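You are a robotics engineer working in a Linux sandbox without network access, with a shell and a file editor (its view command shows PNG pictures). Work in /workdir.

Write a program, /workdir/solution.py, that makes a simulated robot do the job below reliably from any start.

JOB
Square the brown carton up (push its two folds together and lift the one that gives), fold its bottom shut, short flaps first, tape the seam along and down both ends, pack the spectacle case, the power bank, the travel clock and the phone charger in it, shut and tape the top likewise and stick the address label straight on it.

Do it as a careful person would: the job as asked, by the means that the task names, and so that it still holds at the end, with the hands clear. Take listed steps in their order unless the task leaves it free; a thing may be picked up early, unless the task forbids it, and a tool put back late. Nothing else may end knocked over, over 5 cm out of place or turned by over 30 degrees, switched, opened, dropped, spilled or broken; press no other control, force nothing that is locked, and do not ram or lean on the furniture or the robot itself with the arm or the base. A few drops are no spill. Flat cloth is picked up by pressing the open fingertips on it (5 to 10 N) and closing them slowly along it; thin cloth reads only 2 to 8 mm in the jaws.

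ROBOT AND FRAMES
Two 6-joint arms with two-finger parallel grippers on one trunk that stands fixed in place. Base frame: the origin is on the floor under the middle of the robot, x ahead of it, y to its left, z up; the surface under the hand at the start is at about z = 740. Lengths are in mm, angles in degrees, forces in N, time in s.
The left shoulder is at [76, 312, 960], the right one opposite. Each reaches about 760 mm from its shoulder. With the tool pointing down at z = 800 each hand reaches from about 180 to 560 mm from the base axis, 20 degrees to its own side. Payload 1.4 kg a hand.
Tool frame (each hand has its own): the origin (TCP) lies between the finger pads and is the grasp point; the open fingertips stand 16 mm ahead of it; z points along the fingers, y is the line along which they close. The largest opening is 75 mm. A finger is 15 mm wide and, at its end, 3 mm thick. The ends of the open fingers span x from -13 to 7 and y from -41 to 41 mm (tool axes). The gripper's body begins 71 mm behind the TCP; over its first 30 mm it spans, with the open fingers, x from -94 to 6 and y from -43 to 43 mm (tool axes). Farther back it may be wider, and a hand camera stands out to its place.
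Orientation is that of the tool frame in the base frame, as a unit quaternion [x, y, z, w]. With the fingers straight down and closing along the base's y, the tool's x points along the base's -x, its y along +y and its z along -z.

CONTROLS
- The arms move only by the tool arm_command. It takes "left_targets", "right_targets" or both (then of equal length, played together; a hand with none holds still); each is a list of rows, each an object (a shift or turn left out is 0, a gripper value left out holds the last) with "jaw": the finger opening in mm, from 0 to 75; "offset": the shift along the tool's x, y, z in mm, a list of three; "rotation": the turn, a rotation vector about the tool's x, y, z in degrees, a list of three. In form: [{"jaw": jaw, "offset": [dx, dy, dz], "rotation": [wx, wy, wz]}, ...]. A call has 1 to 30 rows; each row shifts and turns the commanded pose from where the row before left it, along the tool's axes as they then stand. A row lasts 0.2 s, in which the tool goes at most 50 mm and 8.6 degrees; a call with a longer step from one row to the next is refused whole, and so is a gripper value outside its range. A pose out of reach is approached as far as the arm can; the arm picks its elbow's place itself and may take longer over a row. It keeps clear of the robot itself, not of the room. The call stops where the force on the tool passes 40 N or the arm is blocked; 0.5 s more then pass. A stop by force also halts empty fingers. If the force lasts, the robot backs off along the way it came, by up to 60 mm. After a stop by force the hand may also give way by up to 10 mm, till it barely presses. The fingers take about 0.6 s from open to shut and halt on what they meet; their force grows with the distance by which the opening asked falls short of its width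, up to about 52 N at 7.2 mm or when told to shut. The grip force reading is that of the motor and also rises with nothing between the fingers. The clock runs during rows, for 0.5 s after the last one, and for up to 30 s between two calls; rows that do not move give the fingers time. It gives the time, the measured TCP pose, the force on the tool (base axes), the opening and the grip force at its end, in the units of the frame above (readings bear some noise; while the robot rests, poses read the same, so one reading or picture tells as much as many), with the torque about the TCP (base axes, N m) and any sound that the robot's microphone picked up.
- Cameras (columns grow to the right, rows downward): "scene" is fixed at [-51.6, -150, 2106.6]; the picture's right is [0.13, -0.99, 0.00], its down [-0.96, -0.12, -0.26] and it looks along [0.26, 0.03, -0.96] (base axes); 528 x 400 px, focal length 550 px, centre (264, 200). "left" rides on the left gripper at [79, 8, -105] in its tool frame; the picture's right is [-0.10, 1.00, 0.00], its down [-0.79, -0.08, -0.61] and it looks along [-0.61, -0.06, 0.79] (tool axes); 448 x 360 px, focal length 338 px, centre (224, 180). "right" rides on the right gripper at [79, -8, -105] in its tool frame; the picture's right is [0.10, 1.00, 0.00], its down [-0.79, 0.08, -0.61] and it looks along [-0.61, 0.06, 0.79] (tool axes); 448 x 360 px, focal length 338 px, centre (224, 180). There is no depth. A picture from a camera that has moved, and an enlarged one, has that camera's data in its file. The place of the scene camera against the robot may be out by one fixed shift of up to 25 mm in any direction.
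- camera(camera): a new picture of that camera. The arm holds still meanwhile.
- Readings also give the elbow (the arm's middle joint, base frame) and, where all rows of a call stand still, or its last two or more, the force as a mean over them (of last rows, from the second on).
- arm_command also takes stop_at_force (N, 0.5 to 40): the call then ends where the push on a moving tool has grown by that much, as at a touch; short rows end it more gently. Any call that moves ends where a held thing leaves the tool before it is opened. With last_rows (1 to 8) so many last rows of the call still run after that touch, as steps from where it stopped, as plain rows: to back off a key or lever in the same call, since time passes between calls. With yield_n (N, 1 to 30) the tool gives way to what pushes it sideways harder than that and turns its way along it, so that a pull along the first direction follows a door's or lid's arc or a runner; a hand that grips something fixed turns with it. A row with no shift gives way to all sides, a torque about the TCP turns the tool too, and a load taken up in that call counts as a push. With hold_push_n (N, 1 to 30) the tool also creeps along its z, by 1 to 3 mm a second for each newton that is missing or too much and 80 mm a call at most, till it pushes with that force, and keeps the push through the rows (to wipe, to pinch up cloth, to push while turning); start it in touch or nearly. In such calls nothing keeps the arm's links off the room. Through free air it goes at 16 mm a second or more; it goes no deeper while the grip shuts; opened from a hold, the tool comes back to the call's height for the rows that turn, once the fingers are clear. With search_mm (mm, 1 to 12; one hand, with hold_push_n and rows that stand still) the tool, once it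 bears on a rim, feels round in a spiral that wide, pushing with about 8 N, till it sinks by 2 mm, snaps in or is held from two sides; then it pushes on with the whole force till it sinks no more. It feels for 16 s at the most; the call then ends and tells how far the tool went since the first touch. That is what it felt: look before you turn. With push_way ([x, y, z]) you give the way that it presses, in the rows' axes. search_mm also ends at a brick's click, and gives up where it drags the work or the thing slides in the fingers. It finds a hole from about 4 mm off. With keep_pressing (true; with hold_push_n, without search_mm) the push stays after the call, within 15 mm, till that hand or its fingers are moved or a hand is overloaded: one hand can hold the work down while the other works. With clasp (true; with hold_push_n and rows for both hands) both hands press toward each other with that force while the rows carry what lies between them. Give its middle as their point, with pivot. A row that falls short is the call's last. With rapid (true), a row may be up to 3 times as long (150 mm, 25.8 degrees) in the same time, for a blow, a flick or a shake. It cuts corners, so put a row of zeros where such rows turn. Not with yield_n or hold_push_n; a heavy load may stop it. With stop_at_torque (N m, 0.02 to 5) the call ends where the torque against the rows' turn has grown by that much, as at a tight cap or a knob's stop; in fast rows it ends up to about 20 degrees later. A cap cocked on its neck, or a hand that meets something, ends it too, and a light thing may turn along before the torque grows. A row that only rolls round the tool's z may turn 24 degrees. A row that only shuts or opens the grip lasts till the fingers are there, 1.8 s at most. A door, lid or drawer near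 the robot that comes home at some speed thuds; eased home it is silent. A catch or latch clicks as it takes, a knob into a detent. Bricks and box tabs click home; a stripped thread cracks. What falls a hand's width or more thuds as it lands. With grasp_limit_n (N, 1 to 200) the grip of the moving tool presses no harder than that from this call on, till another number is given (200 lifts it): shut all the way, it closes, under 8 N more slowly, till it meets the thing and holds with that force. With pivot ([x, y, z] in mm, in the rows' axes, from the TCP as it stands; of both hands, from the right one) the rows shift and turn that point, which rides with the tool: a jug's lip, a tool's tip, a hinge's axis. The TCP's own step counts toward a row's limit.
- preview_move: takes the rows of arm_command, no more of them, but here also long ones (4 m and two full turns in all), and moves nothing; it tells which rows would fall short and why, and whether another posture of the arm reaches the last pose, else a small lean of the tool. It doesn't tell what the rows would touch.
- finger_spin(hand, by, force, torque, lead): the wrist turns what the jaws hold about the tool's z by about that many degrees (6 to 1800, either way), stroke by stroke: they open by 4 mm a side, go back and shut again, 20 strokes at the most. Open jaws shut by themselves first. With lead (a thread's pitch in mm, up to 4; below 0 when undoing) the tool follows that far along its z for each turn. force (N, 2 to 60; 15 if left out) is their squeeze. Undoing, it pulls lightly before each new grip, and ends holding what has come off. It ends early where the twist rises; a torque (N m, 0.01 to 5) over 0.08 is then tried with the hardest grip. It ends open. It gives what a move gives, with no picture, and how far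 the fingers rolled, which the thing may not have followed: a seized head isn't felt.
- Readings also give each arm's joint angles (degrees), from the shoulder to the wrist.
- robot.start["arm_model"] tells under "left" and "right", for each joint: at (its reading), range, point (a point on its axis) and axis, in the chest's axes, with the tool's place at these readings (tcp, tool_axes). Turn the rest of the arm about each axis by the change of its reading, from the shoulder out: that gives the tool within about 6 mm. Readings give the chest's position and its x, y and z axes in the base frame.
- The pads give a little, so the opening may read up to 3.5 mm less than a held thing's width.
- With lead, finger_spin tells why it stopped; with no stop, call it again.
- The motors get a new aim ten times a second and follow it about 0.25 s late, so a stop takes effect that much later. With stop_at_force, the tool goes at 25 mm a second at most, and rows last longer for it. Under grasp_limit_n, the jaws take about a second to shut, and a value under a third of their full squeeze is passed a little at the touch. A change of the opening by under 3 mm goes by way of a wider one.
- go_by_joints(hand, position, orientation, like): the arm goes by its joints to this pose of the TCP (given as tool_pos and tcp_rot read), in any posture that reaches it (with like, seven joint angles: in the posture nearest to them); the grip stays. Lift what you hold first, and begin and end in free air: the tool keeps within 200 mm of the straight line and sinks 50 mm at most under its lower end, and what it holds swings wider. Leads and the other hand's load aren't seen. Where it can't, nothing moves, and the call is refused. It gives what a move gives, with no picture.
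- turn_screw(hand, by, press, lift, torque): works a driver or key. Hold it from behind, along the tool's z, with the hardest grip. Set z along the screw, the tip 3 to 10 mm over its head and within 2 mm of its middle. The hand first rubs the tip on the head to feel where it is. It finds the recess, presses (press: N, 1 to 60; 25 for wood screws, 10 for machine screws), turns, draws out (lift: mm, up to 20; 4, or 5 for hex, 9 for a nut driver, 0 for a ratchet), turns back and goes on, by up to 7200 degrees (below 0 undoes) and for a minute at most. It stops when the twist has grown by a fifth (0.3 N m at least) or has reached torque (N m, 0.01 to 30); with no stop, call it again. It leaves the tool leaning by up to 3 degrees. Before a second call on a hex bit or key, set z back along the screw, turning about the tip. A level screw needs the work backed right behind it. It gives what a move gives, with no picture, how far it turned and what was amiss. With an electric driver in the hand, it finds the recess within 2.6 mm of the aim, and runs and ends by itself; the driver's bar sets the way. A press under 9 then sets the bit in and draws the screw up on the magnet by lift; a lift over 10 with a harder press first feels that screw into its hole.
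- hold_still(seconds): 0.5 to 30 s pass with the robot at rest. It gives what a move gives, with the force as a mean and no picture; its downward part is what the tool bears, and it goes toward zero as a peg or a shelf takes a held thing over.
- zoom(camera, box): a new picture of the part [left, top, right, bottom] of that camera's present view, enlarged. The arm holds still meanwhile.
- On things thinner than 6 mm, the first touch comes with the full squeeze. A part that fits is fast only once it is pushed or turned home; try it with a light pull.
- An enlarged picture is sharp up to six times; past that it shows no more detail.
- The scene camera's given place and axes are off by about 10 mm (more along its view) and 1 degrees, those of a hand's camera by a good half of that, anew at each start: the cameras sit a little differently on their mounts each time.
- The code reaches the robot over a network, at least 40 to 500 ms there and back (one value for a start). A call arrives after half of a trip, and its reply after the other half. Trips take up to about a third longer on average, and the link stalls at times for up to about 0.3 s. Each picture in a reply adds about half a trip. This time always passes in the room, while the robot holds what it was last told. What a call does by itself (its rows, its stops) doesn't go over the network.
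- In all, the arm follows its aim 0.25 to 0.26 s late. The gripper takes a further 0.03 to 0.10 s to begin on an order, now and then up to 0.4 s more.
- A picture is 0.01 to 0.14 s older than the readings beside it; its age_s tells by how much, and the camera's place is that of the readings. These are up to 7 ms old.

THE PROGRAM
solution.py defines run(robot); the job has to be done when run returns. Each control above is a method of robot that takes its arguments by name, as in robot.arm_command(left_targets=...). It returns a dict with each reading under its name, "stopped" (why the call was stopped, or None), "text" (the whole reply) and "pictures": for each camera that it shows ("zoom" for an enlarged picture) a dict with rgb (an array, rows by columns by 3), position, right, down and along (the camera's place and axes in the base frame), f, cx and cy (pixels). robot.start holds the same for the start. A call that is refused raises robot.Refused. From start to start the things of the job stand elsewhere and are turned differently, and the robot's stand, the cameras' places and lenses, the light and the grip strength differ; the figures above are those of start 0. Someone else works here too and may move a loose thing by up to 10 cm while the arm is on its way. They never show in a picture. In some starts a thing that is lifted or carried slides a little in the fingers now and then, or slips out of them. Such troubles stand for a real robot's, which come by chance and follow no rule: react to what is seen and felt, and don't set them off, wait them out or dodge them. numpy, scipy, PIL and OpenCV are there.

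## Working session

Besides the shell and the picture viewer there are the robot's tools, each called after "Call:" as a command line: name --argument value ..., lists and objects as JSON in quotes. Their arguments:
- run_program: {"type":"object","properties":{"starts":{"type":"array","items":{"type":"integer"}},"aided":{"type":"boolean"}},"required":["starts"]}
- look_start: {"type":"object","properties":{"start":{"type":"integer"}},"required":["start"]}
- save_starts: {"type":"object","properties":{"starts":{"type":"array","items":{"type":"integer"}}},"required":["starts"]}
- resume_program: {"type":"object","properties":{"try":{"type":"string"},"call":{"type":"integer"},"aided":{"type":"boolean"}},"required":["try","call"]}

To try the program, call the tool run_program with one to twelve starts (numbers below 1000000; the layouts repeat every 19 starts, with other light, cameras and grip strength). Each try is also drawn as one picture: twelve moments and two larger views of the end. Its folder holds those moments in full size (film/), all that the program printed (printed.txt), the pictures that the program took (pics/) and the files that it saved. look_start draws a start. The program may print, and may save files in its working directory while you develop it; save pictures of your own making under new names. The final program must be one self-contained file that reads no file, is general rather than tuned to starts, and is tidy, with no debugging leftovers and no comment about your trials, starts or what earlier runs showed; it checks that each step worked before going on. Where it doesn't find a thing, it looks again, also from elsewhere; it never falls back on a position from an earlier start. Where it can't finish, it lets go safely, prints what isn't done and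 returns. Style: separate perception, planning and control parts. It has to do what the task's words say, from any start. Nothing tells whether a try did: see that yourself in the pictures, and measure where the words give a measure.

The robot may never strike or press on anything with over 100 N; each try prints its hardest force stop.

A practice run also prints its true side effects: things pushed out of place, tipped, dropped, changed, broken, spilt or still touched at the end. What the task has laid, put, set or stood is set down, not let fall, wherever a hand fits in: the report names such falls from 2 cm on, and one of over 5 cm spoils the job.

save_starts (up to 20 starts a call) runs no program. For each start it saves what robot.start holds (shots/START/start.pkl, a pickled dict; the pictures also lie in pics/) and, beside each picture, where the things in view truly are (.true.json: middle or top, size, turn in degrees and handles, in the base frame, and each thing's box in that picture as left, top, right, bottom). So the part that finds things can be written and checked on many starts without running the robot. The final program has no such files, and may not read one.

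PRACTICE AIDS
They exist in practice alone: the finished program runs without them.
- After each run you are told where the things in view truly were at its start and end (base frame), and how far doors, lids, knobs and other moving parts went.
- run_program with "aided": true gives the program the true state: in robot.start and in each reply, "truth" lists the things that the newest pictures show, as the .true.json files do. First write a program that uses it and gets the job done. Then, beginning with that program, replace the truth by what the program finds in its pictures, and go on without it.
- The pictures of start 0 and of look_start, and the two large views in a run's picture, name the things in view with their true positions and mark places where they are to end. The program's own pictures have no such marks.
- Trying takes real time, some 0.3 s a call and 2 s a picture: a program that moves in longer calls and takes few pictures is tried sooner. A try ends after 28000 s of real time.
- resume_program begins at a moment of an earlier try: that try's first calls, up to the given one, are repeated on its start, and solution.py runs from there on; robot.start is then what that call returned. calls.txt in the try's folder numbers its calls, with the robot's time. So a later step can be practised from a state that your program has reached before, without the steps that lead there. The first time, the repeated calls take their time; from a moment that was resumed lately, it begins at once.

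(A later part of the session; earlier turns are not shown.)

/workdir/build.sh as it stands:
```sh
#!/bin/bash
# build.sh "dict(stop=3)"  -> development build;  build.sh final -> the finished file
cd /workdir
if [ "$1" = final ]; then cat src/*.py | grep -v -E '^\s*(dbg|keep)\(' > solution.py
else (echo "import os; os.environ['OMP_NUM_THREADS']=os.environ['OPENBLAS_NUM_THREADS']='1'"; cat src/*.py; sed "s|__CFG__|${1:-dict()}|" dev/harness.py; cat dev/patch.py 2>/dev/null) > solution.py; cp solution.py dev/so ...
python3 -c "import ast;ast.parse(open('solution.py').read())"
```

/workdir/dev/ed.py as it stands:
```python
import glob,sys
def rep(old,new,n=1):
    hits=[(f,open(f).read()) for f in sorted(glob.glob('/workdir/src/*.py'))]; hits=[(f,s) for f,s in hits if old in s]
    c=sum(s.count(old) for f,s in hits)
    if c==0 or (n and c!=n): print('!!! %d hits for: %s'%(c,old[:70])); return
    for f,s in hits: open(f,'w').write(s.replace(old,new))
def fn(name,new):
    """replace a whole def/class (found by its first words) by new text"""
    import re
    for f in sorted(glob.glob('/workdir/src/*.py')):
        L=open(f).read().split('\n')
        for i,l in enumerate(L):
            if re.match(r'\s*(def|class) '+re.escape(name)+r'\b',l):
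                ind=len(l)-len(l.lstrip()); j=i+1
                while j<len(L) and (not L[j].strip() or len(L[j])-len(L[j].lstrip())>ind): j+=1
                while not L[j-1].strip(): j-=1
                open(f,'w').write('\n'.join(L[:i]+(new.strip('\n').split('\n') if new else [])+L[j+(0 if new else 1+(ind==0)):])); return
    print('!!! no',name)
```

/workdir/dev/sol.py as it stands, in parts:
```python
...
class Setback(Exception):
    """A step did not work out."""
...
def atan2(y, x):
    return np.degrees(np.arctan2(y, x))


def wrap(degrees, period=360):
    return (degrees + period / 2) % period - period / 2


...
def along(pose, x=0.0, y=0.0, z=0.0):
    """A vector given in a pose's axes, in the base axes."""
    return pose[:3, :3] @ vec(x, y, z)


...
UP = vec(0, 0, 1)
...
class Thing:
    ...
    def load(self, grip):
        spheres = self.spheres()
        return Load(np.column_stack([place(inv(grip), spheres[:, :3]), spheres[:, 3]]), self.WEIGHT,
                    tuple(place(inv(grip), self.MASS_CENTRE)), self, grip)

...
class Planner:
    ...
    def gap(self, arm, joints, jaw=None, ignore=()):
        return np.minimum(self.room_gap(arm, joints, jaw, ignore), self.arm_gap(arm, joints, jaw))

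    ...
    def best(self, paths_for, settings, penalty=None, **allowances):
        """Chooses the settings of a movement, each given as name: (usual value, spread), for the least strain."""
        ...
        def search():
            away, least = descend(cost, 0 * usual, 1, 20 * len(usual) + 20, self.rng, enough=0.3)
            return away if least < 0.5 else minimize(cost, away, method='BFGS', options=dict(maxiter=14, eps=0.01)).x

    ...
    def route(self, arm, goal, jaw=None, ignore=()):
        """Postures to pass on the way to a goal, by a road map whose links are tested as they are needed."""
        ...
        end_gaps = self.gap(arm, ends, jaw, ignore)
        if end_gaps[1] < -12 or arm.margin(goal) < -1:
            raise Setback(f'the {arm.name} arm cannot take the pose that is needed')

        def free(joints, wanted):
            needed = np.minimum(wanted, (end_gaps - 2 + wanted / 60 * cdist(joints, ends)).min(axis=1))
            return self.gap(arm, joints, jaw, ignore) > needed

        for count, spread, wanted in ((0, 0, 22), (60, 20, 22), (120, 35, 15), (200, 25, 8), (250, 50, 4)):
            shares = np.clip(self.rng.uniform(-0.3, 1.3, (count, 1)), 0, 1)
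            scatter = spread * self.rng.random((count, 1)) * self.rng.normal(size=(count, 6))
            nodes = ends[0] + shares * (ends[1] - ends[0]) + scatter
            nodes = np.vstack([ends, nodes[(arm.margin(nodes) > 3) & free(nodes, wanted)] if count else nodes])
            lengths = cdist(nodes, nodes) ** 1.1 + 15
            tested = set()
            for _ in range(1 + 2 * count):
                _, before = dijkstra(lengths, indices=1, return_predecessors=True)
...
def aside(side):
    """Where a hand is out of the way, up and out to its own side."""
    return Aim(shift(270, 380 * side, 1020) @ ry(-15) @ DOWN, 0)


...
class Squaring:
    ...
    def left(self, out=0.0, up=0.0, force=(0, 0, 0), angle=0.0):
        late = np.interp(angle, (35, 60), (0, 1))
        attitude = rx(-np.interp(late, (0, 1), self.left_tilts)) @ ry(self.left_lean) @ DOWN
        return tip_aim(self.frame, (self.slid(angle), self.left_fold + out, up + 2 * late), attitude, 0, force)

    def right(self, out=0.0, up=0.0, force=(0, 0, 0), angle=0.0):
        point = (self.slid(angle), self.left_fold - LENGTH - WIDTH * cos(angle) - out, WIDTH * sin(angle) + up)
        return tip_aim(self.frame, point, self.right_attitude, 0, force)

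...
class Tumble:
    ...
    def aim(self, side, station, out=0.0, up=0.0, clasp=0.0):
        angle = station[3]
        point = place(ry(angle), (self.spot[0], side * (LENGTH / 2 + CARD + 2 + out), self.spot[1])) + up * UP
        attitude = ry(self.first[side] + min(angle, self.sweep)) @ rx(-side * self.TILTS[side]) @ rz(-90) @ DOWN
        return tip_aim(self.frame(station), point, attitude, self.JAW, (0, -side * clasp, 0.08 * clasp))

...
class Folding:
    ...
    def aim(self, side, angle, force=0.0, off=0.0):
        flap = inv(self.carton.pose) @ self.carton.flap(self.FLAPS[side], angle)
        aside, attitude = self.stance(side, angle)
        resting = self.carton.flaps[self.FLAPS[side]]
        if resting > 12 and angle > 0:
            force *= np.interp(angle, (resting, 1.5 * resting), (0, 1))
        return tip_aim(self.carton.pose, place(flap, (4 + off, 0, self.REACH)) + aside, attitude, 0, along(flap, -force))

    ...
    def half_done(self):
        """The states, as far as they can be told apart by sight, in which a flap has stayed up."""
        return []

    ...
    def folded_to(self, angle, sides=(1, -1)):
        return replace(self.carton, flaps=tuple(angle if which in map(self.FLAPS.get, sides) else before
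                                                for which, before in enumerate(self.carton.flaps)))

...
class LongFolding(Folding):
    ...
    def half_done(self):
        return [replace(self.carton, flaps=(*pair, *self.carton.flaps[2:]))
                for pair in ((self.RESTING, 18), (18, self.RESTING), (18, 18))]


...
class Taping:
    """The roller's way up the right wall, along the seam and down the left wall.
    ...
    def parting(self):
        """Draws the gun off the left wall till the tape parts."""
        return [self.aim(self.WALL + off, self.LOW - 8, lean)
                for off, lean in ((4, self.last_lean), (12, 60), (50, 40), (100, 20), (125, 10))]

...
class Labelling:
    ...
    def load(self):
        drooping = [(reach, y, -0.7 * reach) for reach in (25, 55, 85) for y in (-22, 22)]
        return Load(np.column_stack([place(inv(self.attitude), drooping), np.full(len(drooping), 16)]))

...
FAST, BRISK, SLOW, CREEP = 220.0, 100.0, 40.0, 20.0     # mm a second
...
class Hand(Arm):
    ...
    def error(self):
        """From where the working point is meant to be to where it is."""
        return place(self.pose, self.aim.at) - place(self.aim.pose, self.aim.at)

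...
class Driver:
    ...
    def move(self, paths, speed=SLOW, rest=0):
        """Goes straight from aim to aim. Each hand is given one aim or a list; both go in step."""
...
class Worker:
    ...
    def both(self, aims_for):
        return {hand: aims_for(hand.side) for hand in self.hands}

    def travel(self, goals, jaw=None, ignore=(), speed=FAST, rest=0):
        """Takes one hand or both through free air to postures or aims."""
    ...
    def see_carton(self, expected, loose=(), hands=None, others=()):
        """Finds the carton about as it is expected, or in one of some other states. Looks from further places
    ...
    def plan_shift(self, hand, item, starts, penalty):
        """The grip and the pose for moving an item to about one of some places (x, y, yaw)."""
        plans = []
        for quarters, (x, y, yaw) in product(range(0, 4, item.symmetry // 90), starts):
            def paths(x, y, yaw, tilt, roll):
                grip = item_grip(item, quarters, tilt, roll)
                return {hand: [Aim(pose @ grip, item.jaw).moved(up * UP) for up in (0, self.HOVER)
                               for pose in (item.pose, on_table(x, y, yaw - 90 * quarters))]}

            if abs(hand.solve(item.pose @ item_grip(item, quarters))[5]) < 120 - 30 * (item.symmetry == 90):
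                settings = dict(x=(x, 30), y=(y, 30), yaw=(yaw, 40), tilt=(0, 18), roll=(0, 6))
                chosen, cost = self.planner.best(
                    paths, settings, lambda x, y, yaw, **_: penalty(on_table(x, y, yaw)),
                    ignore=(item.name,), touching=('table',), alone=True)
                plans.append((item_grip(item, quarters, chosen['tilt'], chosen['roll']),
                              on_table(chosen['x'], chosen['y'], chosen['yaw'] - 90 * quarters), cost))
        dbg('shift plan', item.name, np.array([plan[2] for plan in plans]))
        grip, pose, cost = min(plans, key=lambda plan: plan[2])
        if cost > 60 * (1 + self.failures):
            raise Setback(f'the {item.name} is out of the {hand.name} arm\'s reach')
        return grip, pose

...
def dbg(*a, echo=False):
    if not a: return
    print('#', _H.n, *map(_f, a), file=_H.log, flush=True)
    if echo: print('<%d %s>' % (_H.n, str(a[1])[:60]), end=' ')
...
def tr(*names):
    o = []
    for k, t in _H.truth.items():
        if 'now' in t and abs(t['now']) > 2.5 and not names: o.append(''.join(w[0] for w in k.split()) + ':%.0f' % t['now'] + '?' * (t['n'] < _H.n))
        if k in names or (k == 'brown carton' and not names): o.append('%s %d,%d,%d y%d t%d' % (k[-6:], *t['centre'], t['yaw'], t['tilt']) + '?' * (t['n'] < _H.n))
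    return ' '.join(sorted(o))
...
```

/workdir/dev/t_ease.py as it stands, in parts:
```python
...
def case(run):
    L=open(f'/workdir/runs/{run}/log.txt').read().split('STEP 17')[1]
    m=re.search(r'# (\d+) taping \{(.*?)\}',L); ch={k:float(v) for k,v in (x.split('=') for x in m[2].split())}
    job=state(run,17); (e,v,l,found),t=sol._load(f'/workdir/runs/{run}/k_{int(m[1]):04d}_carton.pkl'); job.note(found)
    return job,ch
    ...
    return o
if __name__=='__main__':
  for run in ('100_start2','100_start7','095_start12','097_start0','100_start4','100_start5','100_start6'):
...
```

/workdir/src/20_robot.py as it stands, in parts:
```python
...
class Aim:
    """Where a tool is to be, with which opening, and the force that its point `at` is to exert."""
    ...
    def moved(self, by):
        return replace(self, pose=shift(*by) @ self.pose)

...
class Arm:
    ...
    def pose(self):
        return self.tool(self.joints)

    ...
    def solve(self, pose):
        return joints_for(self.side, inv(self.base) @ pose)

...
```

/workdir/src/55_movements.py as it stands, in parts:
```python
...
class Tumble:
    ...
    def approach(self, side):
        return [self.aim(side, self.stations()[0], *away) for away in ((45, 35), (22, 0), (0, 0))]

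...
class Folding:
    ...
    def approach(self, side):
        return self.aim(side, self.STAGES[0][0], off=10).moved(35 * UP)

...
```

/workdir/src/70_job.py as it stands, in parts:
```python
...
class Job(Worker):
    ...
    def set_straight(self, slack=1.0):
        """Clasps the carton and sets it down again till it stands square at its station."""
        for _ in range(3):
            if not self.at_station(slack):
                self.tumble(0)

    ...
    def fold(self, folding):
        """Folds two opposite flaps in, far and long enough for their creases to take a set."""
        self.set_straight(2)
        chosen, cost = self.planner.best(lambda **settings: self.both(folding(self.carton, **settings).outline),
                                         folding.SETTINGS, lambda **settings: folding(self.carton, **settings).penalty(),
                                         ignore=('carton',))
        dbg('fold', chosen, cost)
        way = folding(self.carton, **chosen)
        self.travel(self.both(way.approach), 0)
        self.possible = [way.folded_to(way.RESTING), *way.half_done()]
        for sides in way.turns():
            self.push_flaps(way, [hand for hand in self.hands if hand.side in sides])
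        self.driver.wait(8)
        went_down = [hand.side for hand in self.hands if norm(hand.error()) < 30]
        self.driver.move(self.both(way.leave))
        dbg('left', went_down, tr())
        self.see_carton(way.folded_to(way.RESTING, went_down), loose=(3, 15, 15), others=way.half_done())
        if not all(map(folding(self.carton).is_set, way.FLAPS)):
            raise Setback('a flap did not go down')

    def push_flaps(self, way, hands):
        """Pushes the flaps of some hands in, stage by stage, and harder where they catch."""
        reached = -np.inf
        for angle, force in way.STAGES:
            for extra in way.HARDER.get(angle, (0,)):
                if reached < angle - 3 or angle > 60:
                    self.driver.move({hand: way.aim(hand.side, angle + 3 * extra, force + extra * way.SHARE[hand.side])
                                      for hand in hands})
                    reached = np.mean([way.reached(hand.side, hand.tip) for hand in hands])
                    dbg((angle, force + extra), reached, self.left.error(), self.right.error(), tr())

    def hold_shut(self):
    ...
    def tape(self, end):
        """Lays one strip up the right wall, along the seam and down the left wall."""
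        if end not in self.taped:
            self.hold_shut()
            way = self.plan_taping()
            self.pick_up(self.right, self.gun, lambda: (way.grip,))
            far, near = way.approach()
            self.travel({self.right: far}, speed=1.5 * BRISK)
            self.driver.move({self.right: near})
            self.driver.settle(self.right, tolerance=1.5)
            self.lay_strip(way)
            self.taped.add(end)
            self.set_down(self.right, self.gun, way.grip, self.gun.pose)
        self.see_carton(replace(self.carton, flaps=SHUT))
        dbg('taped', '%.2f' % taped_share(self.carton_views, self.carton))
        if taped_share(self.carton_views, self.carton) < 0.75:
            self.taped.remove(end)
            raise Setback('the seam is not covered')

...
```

```bash
cd /workdir; python3 - <<'EOF'
import sys; sys.path.insert(0,'dev')
from ed import *
rep("if cost > 60 * (1 + self.failures):","if cost > 120 * (1 + self.failures):")
rep("((0, 0, 22), (60, 20, 22), (120, 35, 15), (200, 25, 8), (250, 50, 4)):","((0, 0, 22), (60, 20, 22), *[(120, 35, 15)] * 2, *[(200, 25, 8), (250, 50, 4)] * 2):")
rep("""            self.taped.add(end)
""","""            self.taped.add(end)
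            self.travel({self.right: way.aim(-60, 70, -20)}, speed=1.5 * BRISK)
""")
EOF
./build.sh; (sed "s/if __name__=='__main__':/if 0:/" dev/t_ease.py; cat <<'EOF'
import time
for run in ('100_start7','100_start5'):
  job,ch=case(run); R=job.right; way=Taping(job.carton,drift=5,**ch)
  job.left.read=job.left.solve(aside(1).pose)-job.left.offsets; job.left.width=0
  R.load=job.gun.load(way.grip); job.planner.obstacles.pop(job.gun.name); R.width=22
  P=[way.parting()[-1].pose,way.aim(-60,70,-20).pose,Aim(job.gun.pose@way.grip).moved(70*UP).pose]
  for a,b in zip(P,P[1:]):
    R.read=R.solve(a)-R.offsets; goal=R.solve(b); print(goal,end=' ')
    for i in range(5):
        t=time.time()
        try: r=job.planner.route(R,goal); print(len(r),'%.0f'%min(job.planner.gap(R,np.linspace(a,b,30)).min() for a,b in zip([R.joints]+r,r)),end=' ')
        except sol.Setback as e: print('fail',end=' ')
        print('%.1fs'%(time.time()-t),end='; ')
    print()
EOF
) | dev/py; dev/g 100 4 "" 135 | awk '($2>=209 && $2<=240) || ($2>=557 && $2<=582)' | sed -E 's/ (bbf|fbf|lw):[0-9]+\??//g; s/carton ([0-9]+,-?[0-9]+),[0-9]+/\1/'; dev/g 100 5 "" 135 | awk '($2>=516 && $2<=540)' | sed -E 's/ (bbf|fbf|lw):[0-9]+\??//g; s/carton ([0-9]+,-?[0-9]+),[0-9]+/\1/'
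```

```text
[  3.1 -36.5 145.1 -13.7  89.8  17.9] 2 25 0.1s; 2 24 0.1s; 2 23 0.2s; 2 25 0.1s; 2 25 0.2s; 
[-60.9  51.2  66.4  62.2  84.8  91.8] 3 22 0.6s; 2 39 0.2s; 2 35 0.4s; 2 27 0.3s; 3 32 0.6s; 
[  3.  -35.5 146.4 -17.1  90.9  17.9] 2 25 0.1s; 2 25 0.1s; 2 25 0.1s; 2 25 0.1s; 2 24 0.0s; 
[-46.3  63.7  43.1  72.1  86.1 105.7] 2 25 0.1s; 3 36 0.4s; 3 32 0.5s; 3 25 0.2s; 3 27 0.4s; 
# 209 fold {y=13.1 left_tilt=39.2 left_lean=-19.7 first_tilt=61.2 last_tilt=44.0 first_lean=11.2 last_lean=10.6} 16.9 r2J4=81 r4*J4=82 
# 212 (-18, 0) -20.7 [0.1 0.4 -4.1] [4.3 -1.7 2.3] 339,-121 y-90 t90
# 213 (0, 0) -5.7 [-4.8 -0.3 -4. ] [5.1 -2.2 -1. ] 331,-118 y-90 t90
# 214 (12, 4) 8.9 [-3.1 3.6 -6.1] [3.8 -3.5 -0.8] 335,-115 y-94 t90
# 215 (26, 7) 20.1 [-5.1 2.7 -5. ] [8. -2.9 -0.3] 336,-115 y-94 t90
# 216 (36, 8) 35.9 [-2. 1.8 -5.8] [2.9 -1.3 -3.1] 336,-115 y-94 t90
# 217 (50, 7.3) 50.7 [-3.1 0.6 -6.1] [0.8 -1.5 -2.3] 336,-115 y-94 t90
# 218 (68, 6.6) 69.9 [-6.1 -0.7 -6.1] [-3.1 -4. -4.3] 337,-115 y-94 t90
# 219 (84, 7) 84.7 [-8.1 -2. -5.6] [-1.1 -4. -3.5] 337,-115 y-94 t90
# 220 (91, 10) 85.5 [-5.3 -3.2 1.9] [1.3 -4.5 0.2] btf:4 340,-116 y-94 t90 ftf:-3
# 222 left [1, -1] 338,-116 y-94 t90
# 226 carton 0.73 414,-122/-3.5 c92.7 f[56 5 88 88] err [-0.4 -4.9 0. ] | 338,-116 y-94 t90
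# 226 SETBACK a flap did not go down | <lambda>:2499 fold:2256
# 231 carton 0.74 415,-122/-3.4 c92.6 f[56 5 88 88] err [0.1 -5.2 0. ] | 338,-116 y-94 t90
# 231 tumble {middle=-20.0 skew=0.0 short_by=0.0 x=0.0 z=0.0 turning_x=0.0 yaw=0.0} 0.0 pen0.0
# 234 span 231.4 [0.4 -0.9 -1.6] [4.4 -1.8 -0. ] 340,-116 y-94 t90
# 235 turned 231.0 [1. -2.3 0.8] [1.8 -2.5 -1. ] 340,-123 y-90 t90
# 236 down 230.8 [0.5 -1.6 -0.2] [0.9 -1.6 0.2] 340,-123 y-90 t90
# 557 fold {y=-0.8 left_tilt=42.0 left_lean=-18.0 first_tilt=47.2 last_tilt=42.0 first_lean=13.1 last_lean=12.0} 2.4 pen0.0
# 560 (-18, 0) -20.3 [0.9 1.3 -4.2] [1.9 -4.7 -3.1] 491,-127 y-93 t90 ltf:84 rtf:84
# 561 (0, 0) -4.2 [-1. 0.6 -3.6] [5.9 -4.3 -2.9] 491,-127 y-93 t90 ltf:83 rtf:84
# 562 (12, 4) 8.3 [-2. 3.3 -5.3] [5.7 -4.6 -2.7] btf:9 491,-128 y-93 t90 ftf:10 ltf:83 rtf:84
# 563 (26, 7) 13.9 [-9.5 3. -4.5] [13.9 -4.8 -0.2] btf:14 491,-127 y-93 t90 ftf:14 ltf:84 rtf:84
# 564 (36, 8) 16.9 [-17.8 0.8 -7.8] [19.6 -4.7 3.6] btf:16 491,-127 y-93 t90 ftf:16 ltf:84 rtf:84
# 565 (36, 9.3) 18.3 [-20.7 0.6 -8.7] [22.3 -4.6 2.8] btf:17 491,-127 y-93 t90 ftf:18 ltf:84 rtf:84
# 566 (36, 10.6) 19.9 [-24.4 0. -10.8] [24.1 -4.2 2.8] btf:19 491,-127 y-93 t90 ftf:20 ltf:84 rtf:84
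# 567 (36, 12) 22.0 [-27.8 -0.1 -11.9] [26.1 -3.8 2.8] btf:20 491,-127 y-93 t90 ftf:22 ltf:84 rtf:85
# 568 (36, 13.5) 23.2 [-36.5 2.6 -22.1] [28.8 -4.6 2.6] btf:15 491,-127 y-93 t90 ftf:24 ltf:84 rtf:85
# 569 (36, 15) 47.1 [-41.6 7.1 -30.5] [31.4 -4.8 1.3] btf:14 491,-127 y-93 t90 ftf:26 ltf:83 rtf:85
# 570 (68, 6.6) 48.9 [-46.5 7. -22.1] [39.4 -4.1 3.7] btf:15 491,-127 y-93 t90 ftf:24 ltf:83 rtf:85
# 571 (84, 7) 61.4 [-51. 6.2 -9.8] [46.2 -5.9 7.4] btf:16 491,-127 y-93 t90 ftf:24 ltf:83 rtf:85
# 572 (91, 10) 61.9 [-51.1 4.7 -3.2] [50.5 -8.6 5.2] btf:16 491,-127 y-93 t90 ftf:25 ltf:83 rtf:85
# 574 left [] btf:7 491,-139 y-100 t90 ftf:12 ltf:83 rtf:83
# 579 carton 0.90 416,-127/-9.3 c88.6 f[10 11 88 88] err [0.4 -2. 1.9] | btf:7 491,-139 y-100 t90 ftf:12 ltf:
# 579 SETBACK a flap did not go down | <lambda>:2499 fold:2256
# 516 fold {y=0.0 left_tilt=42.0 left_lean=-18.0 first_tilt=48.0 last_tilt=42.0 first_lean=17.0 last_lean=12.0} 0.0 pen0.0
# 520 (-18, 0) -18.4 [1.4 3.3 -3.1] [-0.7 -0.7 -3.9] 490,-124 y-91 t90 ltf:84 rtf:93
# 521 (0, 0) -1.9 [-0.7 2.2 -2.4] [2.6 0.4 -3.3] 490,-124 y-91 t90 ltf:84 rtf:93
# 522 (12, 4) 9.2 [-1.9 3.7 -3.6] [4.5 0.6 -6. ] btf:10 490,-124 y-91 t90 ftf:10 ltf:84 rtf:93
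# 523 (26, 7) 18.3 [-3.5 4.4 -3.5] [12.8 0.8 -3.5] btf:23 490,-124 y-91 t90 ftf:14 ltf:84 rtf:93
# 524 (36, 8) 24.1 [-3.6 3.8 -4. ] [20.3 0.5 0.7] btf:36 490,-124 y-91 t90 ftf:15 ltf:84 rtf:93
# 525 (36, 9.3) 29.4 [-1.3 4.1 -4.6] [20.3 0.6 1.1] btf:42 490,-124 y-91 t90 ftf:18 ltf:85 rtf:93
# 526 (36, 10.6) 43.2 [6.5 6.2 -9.6] [12.9 0.9 -0.9] btf:57 490,-124 y-91 t90 ftf:34 ltf:87 rtf:93
# 527 (50, 7.3) 48.0 [4. 6.5 -6.8] [12. 0.8 -0.8] btf:59 490,-124 y-91 t90 ftf:41 ltf:88 rtf:93
# 528 (68, 6.6) 61.7 [-0.3 5.5 -6.2] [19.2 1.8 1.4] btf:75 490,-124 y-91 t90 ftf:53 ltf:88 rtf:93
# 529 (84, 7) 67.0 [-3.4 4.4 -4.8] [36.2 1.3 7.2] btf:90 490,-124 y-91 t90 ftf:46 ltf:90 rtf:93
# 530 (91, 10) 68.8 [-2.7 4.2 1.6] [49. 0.4 2.3] btf:90 490,-124 y-91 t90 ftf:31 ltf:90 rtf:93
# 532 left [1] btf:53 474,-125 y-89 t90 ftf:25 ltf:86 rtf:93
# 537 carton 0.94 397,-127/1.0 c91.3 f[52 24 88 88] err [-0.6 1.2 1.9] | btf:53 474,-125 y-89 t90 ftf:25 ltf
# 537 SETBACK a flap did not go down | <lambda>:2499 fold:2256
```

```bash
cd /workdir; sed -n '/^class Folding/,/^def gun_grip/p' src/55_movements.py
```

```text
class Folding:
    """Each hand's shut fingers fold one of two opposite flaps in, so that their pushes cancel."""

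    REACH = 52.0        # from the crease to the fingertips
    FLAPS, RESTING = {}, 0.0
    STAGES = ()         # angles, each with the force to push with
    HARDER = {}         # the extra forces to try at a stage where the flaps catch on the edges of those under them
    SHARE = {1: 1.0, -1: 0.4}       # each hand's part of these; the softer right arm would shoot off its flap

    def __init__(self, carton, **settings):
        self.carton, self.settings = carton, settings

    def stance(self, side, angle):
        """The fingertips' shift along the crease and the tool's attitude, in the carton's axes."""
        raise NotImplementedError

    def aim(self, side, angle, force=0.0, off=0.0):
        flap = inv(self.carton.pose) @ self.carton.flap(self.FLAPS[side], angle)
        aside, attitude = self.stance(side, angle)
        resting = self.carton.flaps[self.FLAPS[side]]
        if resting > 12 and angle > 0:
            force *= np.interp(angle, (resting, 1.5 * resting), (0, 1))
        return tip_aim(self.carton.pose, place(flap, (4 + off, 0, self.REACH)) + aside, attitude, 0, along(flap, -force))

    def is_set(self, side):
        return self.carton.flaps[self.FLAPS[side]] > self.RESTING - 12

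    def turns(self):
        """The sides that go through the stages together."""
        return [list(self.FLAPS)]

    def half_done(self):
        """The states, as far as they can be told apart by sight, in which a flap has stayed up."""
        return []

    def reached(self, side, tip):
        """The angle to which fingertips at some place have folded their flap."""
        out, _, up = place(inv(self.carton.flap(self.FLAPS[side], 0)), tip)
        return np.degrees(np.arctan2(4 - out, up))

    def approach(self, side):
        return self.aim(side, self.STAGES[0][0], off=10).moved(35 * UP)

    def outline(self, side):
        return [self.approach(side)] + [self.aim(side, *stage) for stage in self.STAGES]

    def leave(self, side):
        back = [self.aim(side, angle) for angle, _ in self.STAGES[-2::-1] if angle > self.RESTING - 45]
        return back + [back[-1].moved(35 * UP)]

    def folded_to(self, angle, sides=(1, -1)):
        return replace(self.carton, flaps=tuple(angle if which in map(self.FLAPS.get, sides) else before
                                                for which, before in enumerate(self.carton.flaps)))

    def penalty(self):
        """A cost for coming close to the carton with more than the fingers' ends."""
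        gaps = {side: [] for side in self.FLAPS}
        for angle, _ in self.STAGES[::-3]:
            boxes = self.folded_to(angle).flap_boxes()
            for side in self.FLAPS:
                spheres = hand_spheres(side, 0)[6:]
                centres = place(self.aim(side, angle).pose, spheres[:, :3])
                gaps[side] += [(box.distance(centres) - spheres[:, 3]).min() for box in boxes]
        return sum(shortfall(min(own), 6) for own in gaps.values())


class ShortFolding(Folding):
    FLAPS, RESTING = {1: LEFT, -1: RIGHT}, 88.0
    REACH = 56.0
    STAGES = ((-25, 0), (0, 0), (14, 2.5), (32, 4), (52, 4.3), (75, 4.3), (100, 4), (120, 4), (138, 4), (154, 4))
    HARDER, SHARE = {32: (0, 1, 2)}, {1: 1.0, -1: 1.0}
    SETTINGS = dict(x=(-25, 12), left_lean=(-5, 8), right_lean=(-5, 8), left_tilt=(10, 5), right_tilt=(8, 5))

    def stance(self, side, angle):
        hand = 'left' if side > 0 else 'right'
        tilt = np.interp(angle, (0, 100, 154), (35, 26, self.settings[hand + '_tilt']))
        return (self.settings['x'], 0, 0), rx(-side * tilt) @ ry(self.settings[hand + '_lean']) @ DOWN

    def aim(self, side, angle, force=0.0, off=0.0):
        """If only the other flap is still up, a hand braces its wall against the other hand's push."""
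        if self.is_set(side) and not self.is_set(-side):
            return super().aim(side, 0, force * max(cos(angle), 0), off + 20 * (angle < 0)).moved(-(self.REACH + 14) * UP)
        return super().aim(side, angle, force, off)


class LongFolding(Folding):
    FLAPS, RESTING = {1: NEAR, -1: FAR}, 52.0
    STAGES = ((-18, 0), (0, 0), (12, 4), (26, 7), (36, 8), (50, 7.3), (68, 6.6), (84, 7), (91, 10))
    HARDER = {36: (0, 1.3, 2.6, 4, 5.5, 7)}
    SETTINGS = dict(y=(0, 15), left_tilt=(42, 8), left_lean=(-18, 4), first_tilt=(48, 10), last_tilt=(42, 8),
                    first_lean=(17, 4), last_lean=(12, 8))

    def stance(self, side, angle):
        """The hands lean away from their flaps, so that the fingertips touch first."""
        chosen = self.settings
        tilt, lean = chosen['left_tilt'], chosen['left_lean']
        if side < 0:
            tilt = np.interp(angle, (12, 84), (chosen['first_tilt'], chosen['last_tilt']))
            lean = np.interp(angle, (0, 20), (chosen['first_lean'], chosen['last_lean']))
        lean *= np.interp(angle, (-18, 0), (0.2 + 0.2 * side, 1))
        return (0, chosen['y'], 0), ry(lean) @ rx(-side * tilt) @ rz(-90 * side) @ DOWN

    def turns(self):
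        """A flap that is set already goes first, and its hand holds the carton for the other."""
        if self.is_set(1) == self.is_set(-1):
            return super().turns()
        return [[side] for side in sorted(self.FLAPS, key=self.is_set, reverse=True)]

    def half_done(self):
        return [replace(self.carton, flaps=(*pair, *self.carton.flaps[2:]))
                for pair in ((self.RESTING, 18), (18, self.RESTING), (18, 18))]


def holding_down(carton, tilt):
    """The left hand's way down onto the half shut long flaps, near the left end of the seam."""
    return [tip_aim(carton.top, (0, 85, height), rx(-tilt) @ rz(-90) @ DOWN, jaw, -force * UP)
            for height, jaw, force in ((85, 72, 0), (38, 72, 0), (22, 60, 7), (8, 44, 13), (1, 36, 18))]


def gun_grip(tilt, roll=0.0, turned=False):
```

```bash
cd /workdir; cat > dev/lf <<'EOF'
#!/usr/bin/env python3
# lf STEP runs... : long fold summary
import sys,re
for r in sys.argv[2:]:
    T=open(f'/workdir/runs/{r}/log.txt').read()
    if f'STEP {sys.argv[1]} ' not in T: continue
    T=T.split(f'STEP {sys.argv[1]} ')[1].split('DONE')[0]
    for part in T.split(' fold {')[1:]:
        o=[]; first=None
        for l in part.split('\n'):
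            m=re.match(r'# \d+ \((-?\d+), ([\d.]+)\)',l)
            if m and int(m[1])>0:
                g=lambda k:(re.search(k+r':(-?\d+)',l) or [0,'-'])[1]
                a='t' if sys.argv[1]=='16' else 'b'
                first=first or f"short {g('l'+a+'f')}/{g('r'+a+'f')} lw {g('lw')} "+(re.search(r'carton \S+ y\S+',l) or [''])[0]
                o.append(f"{float(m[2]):g}:{g('b'+a+'f')}/{g('f'+a+'f')}")
        print(r,first,'|',*o)
EOF
chmod +x dev/lf; dev/lf 16 082_start9 095_start12 097_start0 099_start1 099_start2 100_start{2,4,5,6,7}; grep -n "def goods" -A12 src/30_things.py; for r in 095_start12 097_start0 099_start1 100_start{2,4,5,6,7}; do grep -E "^# [0-9]+ out .*case" runs/$r/log.txt | cut -c1-100; done
```

```text
082_start9 short 15/13 lw 91 carton 476,-127,792 y-90 | 1.5:-/- 3:-/- 4:-/- 4:-/- 4:-/- 4:-/- 4:-/-
095_start12 short 83/93 lw 90 carton 494,-131,792 y-93 | 4:10/10 7:23/18 7.3:25/31 6.6:35/48 7:19/39 10:19/29
095_start12 short 83/93 lw 90 carton 493,-124,792 y-88 | 4:22/27 7:26/31 7.3:49/63 6.6:69/79 7:90/90 10:90/90
097_start0 short 84/84 lw 90 carton 480,-117,792 y-88 | 4:12/11 7:26/22 8:28/28 11:50/55 7.3:58/66 6.6:73/77 7:90/90 10:90/90
099_start1 short 84/83 lw 89 carton 497,-120,792 y-89 | 4:11/12 7:22/21 8:27/26 9.3:45/39 7.3:56/57 6.6:74/74 7:90/86 10:90/90
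099_start2 short 84/73 lw 90 carton 472,-124,792 y-89 | 4:10/8 7:10/9 8:10/9 9.3:10/9 10.6:10/9 12:10/9 13.5:11/9 15:11/9 7.3:11/10 6.6:11/10 7:12/10 10:12/10
099_start2 short 83/73 lw 90 carton 480,-120,792 y-88 | 4:9/8 7:10/8 8:10/8 9.3:10/9 10.6:10/9 12:10/9 13.5:11/9 15:11/9 7.3:11/9 6.6:11/9 7:11/9 10:12/9
099_start2 short 83/73 lw 90 carton 479,-120,792 y-88 | 4:-/4 7:-/4 8:-/6 9.3:-/7 10.6:-/8 12:-/8 13.5:-/6 15:-/8 7.3:-/6 6.6:-/8 7:6/8 10:6/8 4:10/8 7:10/9 8:10/9 9.3:10/9 10.6:10/9 12:10/9 13.5:10/9 15:8/9 7.3:7/9 6.6:8/9 7:8/9 10:9/10
100_start2 short 95/84 lw 90 carton 471,-122,792 y-89 | 4:10/11 7:20/21 8:30/23 9.3:41/33 7.3:50/55 6.6:72/69 7:90/84 10:90/90
100_start4 short 83/84 lw 92 carton 491,-128,792 y-93 | 4:9/10 7:14/14 8:16/16 9.3:17/18 10.6:19/20 12:20/22 13.5:15/24 15:14/26 6.6:15/24 7:16/24 10:16/25
100_start4 short 83/83 lw 91 carton 495,-120,792 y-88 | 4:15/17 7:23/24 8:32/32 9.3:49/51 6.6:71/79 7:88/89 10:90/90
100_start5 short 84/93 lw 89 carton 490,-124,792 y-91 | 4:10/10 7:23/14 8:36/15 9.3:42/18 10.6:57/34 7.3:59/41 6.6:75/53 7:90/46 10:90/31
100_start5 short 86/93 lw 89 carton 474,-125,792 y-89 | 4:53/25 7:53/25 8:53/25 7.3:55/25 6.6:75/25 7:90/25 10:90/25 4:90/25 7:90/27 8:90/56 6.6:90/79 7:90/90 10:90/90
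100_start6 short 83/83 lw 90 carton 494,-121,792 y-88 | 4:10/12 7:25/19 8:26/25 9.3:28/27 10.6:50/44 7.3:54/56 6.6:72/74 7:90/85 10:90/90
100_start7 short 83/93 lw 91 carton 474,-120,792 y-88 | 4:10/10 7:21/18 8:24/32 9.3:43/42 7.3:53/57 6.6:72/71 7:90/87 10:90/90
50:def goods():
51-    """The things to pack, in the order in which they go in."""
52-    return [Thing('spectacle case', ('wine',), [rounded_block(135, 52, 0, 34, 18, 7)]),
53-            Thing('power bank', ('blue',), [rounded_block(92, 52, 0, 23, 6, 2)]),
54-            Thing('travel clock', ('green',), [rounded_block(54, 54, 0, 26, 8, 2)], 90),
55-            Thing('phone charger', ('white', 'grey'), [rounded_block(48, 42, 0, 28, 5, 2)])]
56-
57-
58-class Feeder(Thing):
59-    """The label feeder, known by the white label that lies on it. Its frame is under the middle of the label."""
60-
61-    LABEL = vec(114, 76, 75)    # the label's length and width, and its height over the table
62-    SET_IN = ('black',)
# 412 out carton 496,-129,792 y-92 t90 e case 464,-119,765 y4 t0
# 369 out carton 467,-128,792 y-97 t90? e case 435,-120,765 y-179 t0
# 443 out carton 496,-128,792 y-96 t90? e case 463,-127,765 y178 t0
# 354 out carton 476,-120,792 y-88 t90? e case 443,-128,765 y2 t0
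# 399 out carton 494,-128,792 y-93 t90? e case 463,-123,764 y-179 t0
# 342 out carton 494,-118,792 y-89 t90? e case 461,-113,765 y-171 t0
# 366 out carton 495,-120,792 y-88 t90? e case 464,-125,764 y-178 t0
# 337 out carton 471,-115,792 y-84 t90? e case 439,-112,764 y9 t0
```

```bash
cd /workdir; dev/lf 7 095_start{12,0,4} 097_start{0,1} 099_start{1,2} 100_start{2,4,5,6,7} | sed 's/carton //'; grep -E '^# 2(1[1-9]|2[0-2]) ' runs/100_start4/log.txt | sed -E 's/ (bw|rw|lbf|rbf):[0-9]+\??//g; s/\[ +/[/g; s/  +/ /g' | cut -c1-130;  for r in 095_start{12,0,4} 097_start{0,1} 099_start{1,2} 100_start{2,4,5,6,7}; do sed -n '/STEP 7/,/DONE/p' runs/$r/log.txt | grep " fold {" | sed -E 's/.*fold//' | cut -c1-150; done
```

```text
095_start12 short 94/96 lw 89 333,-125,866 y-91 | 4:12/11 7:24/28 7.3:53/52 6.6:76/74 7:90/90 10:91/90
095_start4 short 91/96 lw 92 334,-115,866 y-94 | 4:12/10 7:25/24 7.3:52/48 6.6:72/71 7:84/90 10:90/90
097_start0 short 95/92 lw 91 322,-119,866 y-93 | 4:12/12 7:25/21 8:45/39 7.3:64/57 6.6:78/74 7:90/90 10:91/90
097_start1 short 94/94 lw 92 338,-120,866 y-93 | 4:13/10 7:23/24 8:39/41 7.3:52/58 6.6:75/78 7:88/90 10:90/90
099_start1 short 93/94 lw 92 336,-119,866 y-94 | 4:11/10 7:18/23 8:31/37 9.3:45/48 7.3:53/55 6.6:71/74 7:86/90 10:90/90
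099_start2 short 95/95 lw 92 324,-121,866 y-93 | 4:11/9 7:18/21 8:34/36 7.3:48/52 6.6:63/73 7:83/90 10:90/90
100_start2 short 95/94 lw 92 321,-124,866 y-92 | 4:10/10 7:18/23 8:34/37 7.3:50/54 6.6:67/74 7:85/90 10:90/90
100_start4 short 94/93 lw 92 335,-115,866 y-94 | 4:12/9 7:22/22 8:39/38 7.3:54/53 6.6:76/72 7:88/90 10:90/90
100_start4 short 94/93 lw 91 340,-122,866 y-90 | 4:53/53 7:53/53 8:53/53 7.3:53/53 6.6:53/69 7:53/90 10:53/90 4:53/90 8:57/90 6.6:74/90 7:74/91 10:74/91
100_start5 short 95/95 lw 91 335,-119,866 y-92 | 4:11/10 7:22/21 8:40/34 7.3:53/52 6.6:75/70 7:89/90 10:90/90
100_start6 short 94/94 lw 92 338,-120,866 y-94 | 4:12/9 7:20/22 8:37/36 7.3:52/48 6.6:72/68 7:86/90 10:90/90
100_start7 short 95/93 lw 90 321,-118,866 y-93 | 4:11/10 7:19/25 8:36/38 7.3:50/53 6.6:67/73 7:84/90 10:91/91
# 212 (-18, 0) -20.7 [0.1 0.4 -4.1] [4.3 -1.7 2.3] carton 339,-121,866 y-90 t90 lw:91
# 213 (0, 0) -5.7 [-4.8 -0.3 -4. ] [5.1 -2.2 -1. ] carton 331,-118,866 y-90 t90 lw:91
# 214 (12, 4) 8.9 [-3.1 3.6 -6.1] [3.8 -3.5 -0.8] bbf:12 carton 335,-115,866 y-94 t90 fbf:9 lw:92
# 215 (26, 7) 20.1 [-5.1 2.7 -5. ] [8. -2.9 -0.3] bbf:22 carton 336,-115,866 y-94 t90 fbf:22 lw:92
# 216 (36, 8) 35.9 [-2. 1.8 -5.8] [2.9 -1.3 -3.1] bbf:39 carton 336,-115,866 y-94 t90 fbf:38 lw:92
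# 217 (50, 7.3) 50.7 [-3.1 0.6 -6.1] [0.8 -1.5 -2.3] bbf:54 carton 336,-115,866 y-94 t90 fbf:53 lw:92
# 218 (68, 6.6) 69.9 [-6.1 -0.7 -6.1] [-3.1 -4. -4.3] bbf:76 carton 337,-115,866 y-94 t90 fbf:72 lw:92
# 219 (84, 7) 84.7 [-8.1 -2. -5.6] [-1.1 -4. -3.5] bbf:88 carton 337,-115,866 y-94 t90 fbf:90 lw:92
# 220 (91, 10) 85.5 [-5.3 -3.2 1.9] [1.3 -4.5 0.2] bbf:90 btf:4 carton 340,-116,866 y-94 t90 fbf:90 ftf:-3 lw:92
# 222 left [1, -1] bbf:53 carton 338,-116,866 y-94 t90 fbf:53 lw:92
 {y=11.6 left_tilt=41.9 left_lean=-18.5 first_tilt=57.7 last_tilt=42.9 first_lean=12.1 last_lean=11.7} 9.7 r2J4=87 r3*J4=88 pen0.0
 {y=12.1 left_tilt=47.3 left_lean=-19.9 first_tilt=60.6 last_tilt=37.6 first_lean=11.8 last_lean=10.7} 14.9 r2J4=81 r4*J4=82 pen0.7
 {y=10.9 left_tilt=42.0 left_lean=-18.6 first_tilt=58.4 last_tilt=41.5 first_lean=12.8 last_lean=11.8} 7.1 r2J4=81 r4*J4=83 pen0.0
 {y=12.5 left_tilt=46.6 left_lean=-19.1 first_tilt=63.0 last_tilt=41.3 first_lean=11.4 last_lean=10.3} 19.4 r2J4=86 r4*J4=86 pen0.9
 {y=12.6 left_tilt=41.7 left_lean=-20.0 first_tilt=60.4 last_tilt=41.1 first_lean=11.5 last_lean=10.5} 14.4 r2J4=86 r4*J4=86 pen0.6
 {y=10.9 left_tilt=42.2 left_lean=-18.1 first_tilt=58.1 last_tilt=41.9 first_lean=12.9 last_lean=12.0} 6.4 r2J4=84 r4*J4=85 pen0.0
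 {y=11.2 left_tilt=42.9 left_lean=-18.1 first_tilt=58.2 last_tilt=42.2 first_lean=12.7 last_lean=11.8} 7.4 r2J4=84 r4*J4=86 pen0.0
 {y=13.1 left_tilt=39.2 left_lean=-19.7 first_tilt=61.2 last_tilt=44.0 first_lean=11.2 last_lean=10.6} 16.9 r2J4=81 r4*J4=82 pen0.9
 {y=12.7 left_tilt=42.7 left_lean=-17.9 first_tilt=60.5 last_tilt=44.4 first_lean=11.3 last_lean=10.8} 15.1 r2J4=81 r4*J4=82 pen0.6
 {y=10.8 left_tilt=42.0 left_lean=-18.0 first_tilt=57.8 last_tilt=42.0 first_lean=12.8 last_lean=12.0} 6.3 r2J4=86 r4*J4=86 pen0.0
 {y=12.5 left_tilt=40.2 left_lean=-17.6 first_tilt=60.4 last_tilt=43.1 first_lean=11.6 last_lean=10.4} 14.0 r2J4=83 r4*J4=84 pen0.5
 {y=10.2 left_tilt=42.1 left_lean=-18.0 first_tilt=57.7 last_tilt=42.0 first_lean=13.1 last_lean=11.9} 5.5 r4*J4=84 pen0.0
```

```bash
cd /workdir; python3 - <<'EOF'
import sys; sys.path.insert(0,'dev')
from ed import *
rep("""        self.set_straight(2)
        chosen, cost = self.planner.best(lambda **settings: self.both(folding""","""        self.set_straight(1 if self.carton.other_end_shut else 2)
        chosen, cost = self.planner.best(lambda **settings: self.both(folding""")
rep("""        self.see_carton(way.folded_to(way.RESTING, went_down), loose=(3, 15, 15), others=way.half_done())
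""","""        self.see_carton(way.folded_to(way.RESTING, went_down), loose=(3, 15, 15), others=way.half_done() * (len(went_down) < 2))
""")
rep("""        reached = -np.inf
        for angle, force in way.STAGES:
            for extra in way.HARDER.get(angle, (0,)):
                if reached < angle - 3 or angle > 60:
                    self.driver.move({hand: way.aim(hand.side, angle + 3 * extra, force + extra * way.SHARE[hand.side])
                                      for hand in hands})
                    reached = np.mean([way.reached(hand.side, hand.tip) for hand in hands])
                    dbg((angle, force + extra), reached, self.left.error(), self.right.error(), tr())
""","""        reached = {hand: -90.0 for hand in hands}
        for angle, force in way.STAGES:
            for extra in way.HARDER.get(angle, (0,)):
                if min(reached.values()) < 0.9 * angle or (angle > 60 and not extra):
                    self.driver.move({hand: way.aim(hand.side, angle + 3 * extra, force + extra * way.SHARE[hand.side],
                                                    facing=reached[hand] + (12 if extra else 25)) for hand in hands})
                    reached = {hand: way.reached(hand.side, hand.tip) for hand in hands}
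                    dbg((angle, force + extra), np.array([*reached.values()]), self.left.error(), self.right.error(), tr())
""")
rep("""    def aim(self, side, angle, force=0.0, off=0.0):
        flap = inv(self.carton.pose) @ self.carton.flap(self.FLAPS[side], angle)
""","""    def aim(self, side, angle, force=0.0, off=0.0, facing=180.0):
        \"\"\"The fingertips on a flap at an angle. If the flap lags, the force is square to the angle `facing`.\"\"\"
        flap, pushed = (inv(self.carton.pose) @ self.carton.flap(self.FLAPS[side], at) for at in (angle, min(angle, facing)))
""")
rep("attitude, 0, along(flap, -force))","attitude, 0, along(pushed, -force))")
rep("""    def aim(self, side, angle, force=0.0, off=0.0):
        \"\"\"If only""","""    def aim(self, side, angle, force=0.0, off=0.0, facing=180.0):
        \"\"\"If only""")
rep("return super().aim(side, angle, force, off)","return super().aim(side, angle, force, off, facing)")
rep("HARDER = {36: (0, 1.3, 2.6, 4, 5.5, 7)}","HARDER = {36: (0, 1.3, 2.6, 4, 5.5, 7), 50: (0, 2, 4), 68: (0, 2, 4)}")
EOF
grep -n "facing" src/*.py | cut -c1-120; sed -n '/^class Carton/,$p' src/30_things.py
```

```text
src/10_geometry.py:118:def facing(origin, z, x):
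src/20_robot.py:153:        return inv(link_frames(self.side, self.read)[-1]) @ facing(picture['position'], picture['alo
src/40_views.py:169:    pose = facing(points[on].mean(axis=0), vec(-1, *plane[1:]), (0, 0, 1))
src/50_planning.py:101:        cameras = facing(eyes, towards, self.rng.normal(size=eyes.shape)) @ rx(self.rng.uniform(-
src/55_movements.py:128:    def aim(self, side, angle, force=0.0, off=0.0, facing=180.0):
src/55_movements.py:129:        """The fingertips on a flap at an angle. If the flap lags, the force is square to the an
src/55_movements.py:130:        flap, pushed = (inv(self.carton.pose) @ self.carton.flap(self.FLAPS[side], at) for at in
src/55_movements.py:191:    def aim(self, side, angle, force=0.0, off=0.0, facing=180.0):
src/55_movements.py:195:        return super().aim(side, angle, force, off, facing)
src/70_job.py:299:                                                    facing=reached[hand] + (12 if extra else 25)) for 
class Carton:
    """The carton. Its frame is in the middle of its walls, with y along it and z towards the end being worked on."""
    x: float
    y: float
    yaw: float = 0.0
    corner: float = 2.0             # the angle between its walls, 90 when square
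    flaps: tuple = UPRIGHT          # how far the near, far, left and right flap of that end are folded in
    lying: bool = True              # that end is towards the robot; else it is up
    other_end_shut: bool = False
    name = 'carton'

    @property
    def pose(self):
        standing = LONG_WALL / 2 + CARD if self.other_end_shut else TUBE / 2
        height = CARD + WIDTH / 2 * sin(self.corner) if self.lying else standing
        return on_table(self.x, self.y, self.yaw) @ shift(z=height) @ ry(-90 * self.lying)

    @property
    def top(self):
        """The frame in the middle of the shut end's outer face."""
        return self.pose @ shift(z=LONG_WALL / 2 + CARD / 2)

    def wall(self, which):
        """A wall's frame, with x pointing out and z as the carton's, and the wall's length and height."""
        across = vec(sin(self.corner), -cos(self.corner), 0) * WIDTH / 2
        if which in (NEAR, FAR):
            return self.pose @ rz(180 * (which == NEAR)) @ shift(*across) @ shift(CARD / 2), LENGTH, LONG_WALL
        end = rz(180 * (which == RIGHT)) @ shift(y=LENGTH / 2) @ rz(self.corner) @ shift(CARD / 2)
        return self.pose @ end, WIDTH, SHORT_WALL

    def flap(self, which, angle):
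        """A flap's frame in the middle of its hinge, with z along the flap and x out of its outer face."""
        wall, _, height = self.wall(which)
        return wall @ shift(z=height / 2) @ ry(-angle)

    def wall_boxes(self):
        """The walls, with the flaps of the other end while these stand open."""
        below = CARD if self.other_end_shut else FLAP
        return [Box(wall @ shift(z=-below / 2), vec(CARD, length + CARD, height + below) / 2)
                for wall, length, height in map(self.wall, range(4))]

    def flap_boxes(self):
        return [Box(self.flap(which, angle) @ shift(z=FLAP / 2), vec(CARD, self.wall(which)[1] - CARD, FLAP) / 2)
                for which, angle in enumerate(self.flaps)]

    def boxes(self):
        return self.wall_boxes() + self.flap_boxes()

    def solids(self):
        flaps = [box.corners() for box in self.flap_boxes()]
        body = [box.corners() for box in self.wall_boxes()]
        return [np.vstack(body + flaps)] if np.ptp(self.flaps) < 8 else [np.vstack(body)] + flaps
```

```bash
cd /workdir; sed -i 's/facing=180.0/square_to=180.0/; s/the angle `facing`/a smaller angle/; s/min(angle, facing)/min(angle, square_to)/; s/force, off, facing)/force, off, square_to)/' src/55_movements.py; sed -i 's/facing=reached/square_to=reached/' src/70_job.py; python3 - <<'EOF'
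import sys; sys.path.insert(0,'dev')
from ed import *
rep("""                    dbg((angle, force + extra), np.array([*reached.values()]), self.left.error(), self.right.error(), tr())
""","""                    dbg((angle, force + extra), np.array([*reached.values()]), self.left.error(), self.right.error(), tr())
            if angle in way.HARDER and min(reached.values()) < 0.65 * angle:
                self.driver.move({hand: [way.aim(hand.side, reached[hand]), way.aim(hand.side, 0), way.approach(hand.side)]
                                  for hand in hands})
                raise Setback('a flap is caught')
""")
EOF
./build.sh; (time STOP=9 python3 dev/dryrun.py 8) 2>&1 | tail -12
```

```text
== 8 flat 340,-145/0 st 405 cpu 72 7r-lim-2
    6:fold {x=-36.2 left_lean=-11.2 right_lean=-11.2 left_tilt=8.0 right_tilt=8.0} 9.0  pen5.3
    7:fold {y=12.2 left_tilt=43.5 left_lean=-18.8 first_tilt=59.0 last_tilt=41.5 first_lean=11.7 last_lean=10.9} 11.8 r2J4=85 r4*J4=86 pen0.2

real	1m13.194s
user	1m12.941s
sys	0m0.105s
```

```bash
cd /workdir; python3 - <<'EOF'
import sys; sys.path.insert(0,'dev')
from ed import *
rep("""        return np.degrees(np.arctan2(4 - out, up))""","""        return wrap(atan2(4 - out, up) - 90) + 90""")
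EOF
./build.sh
```

```text
(no output)
```

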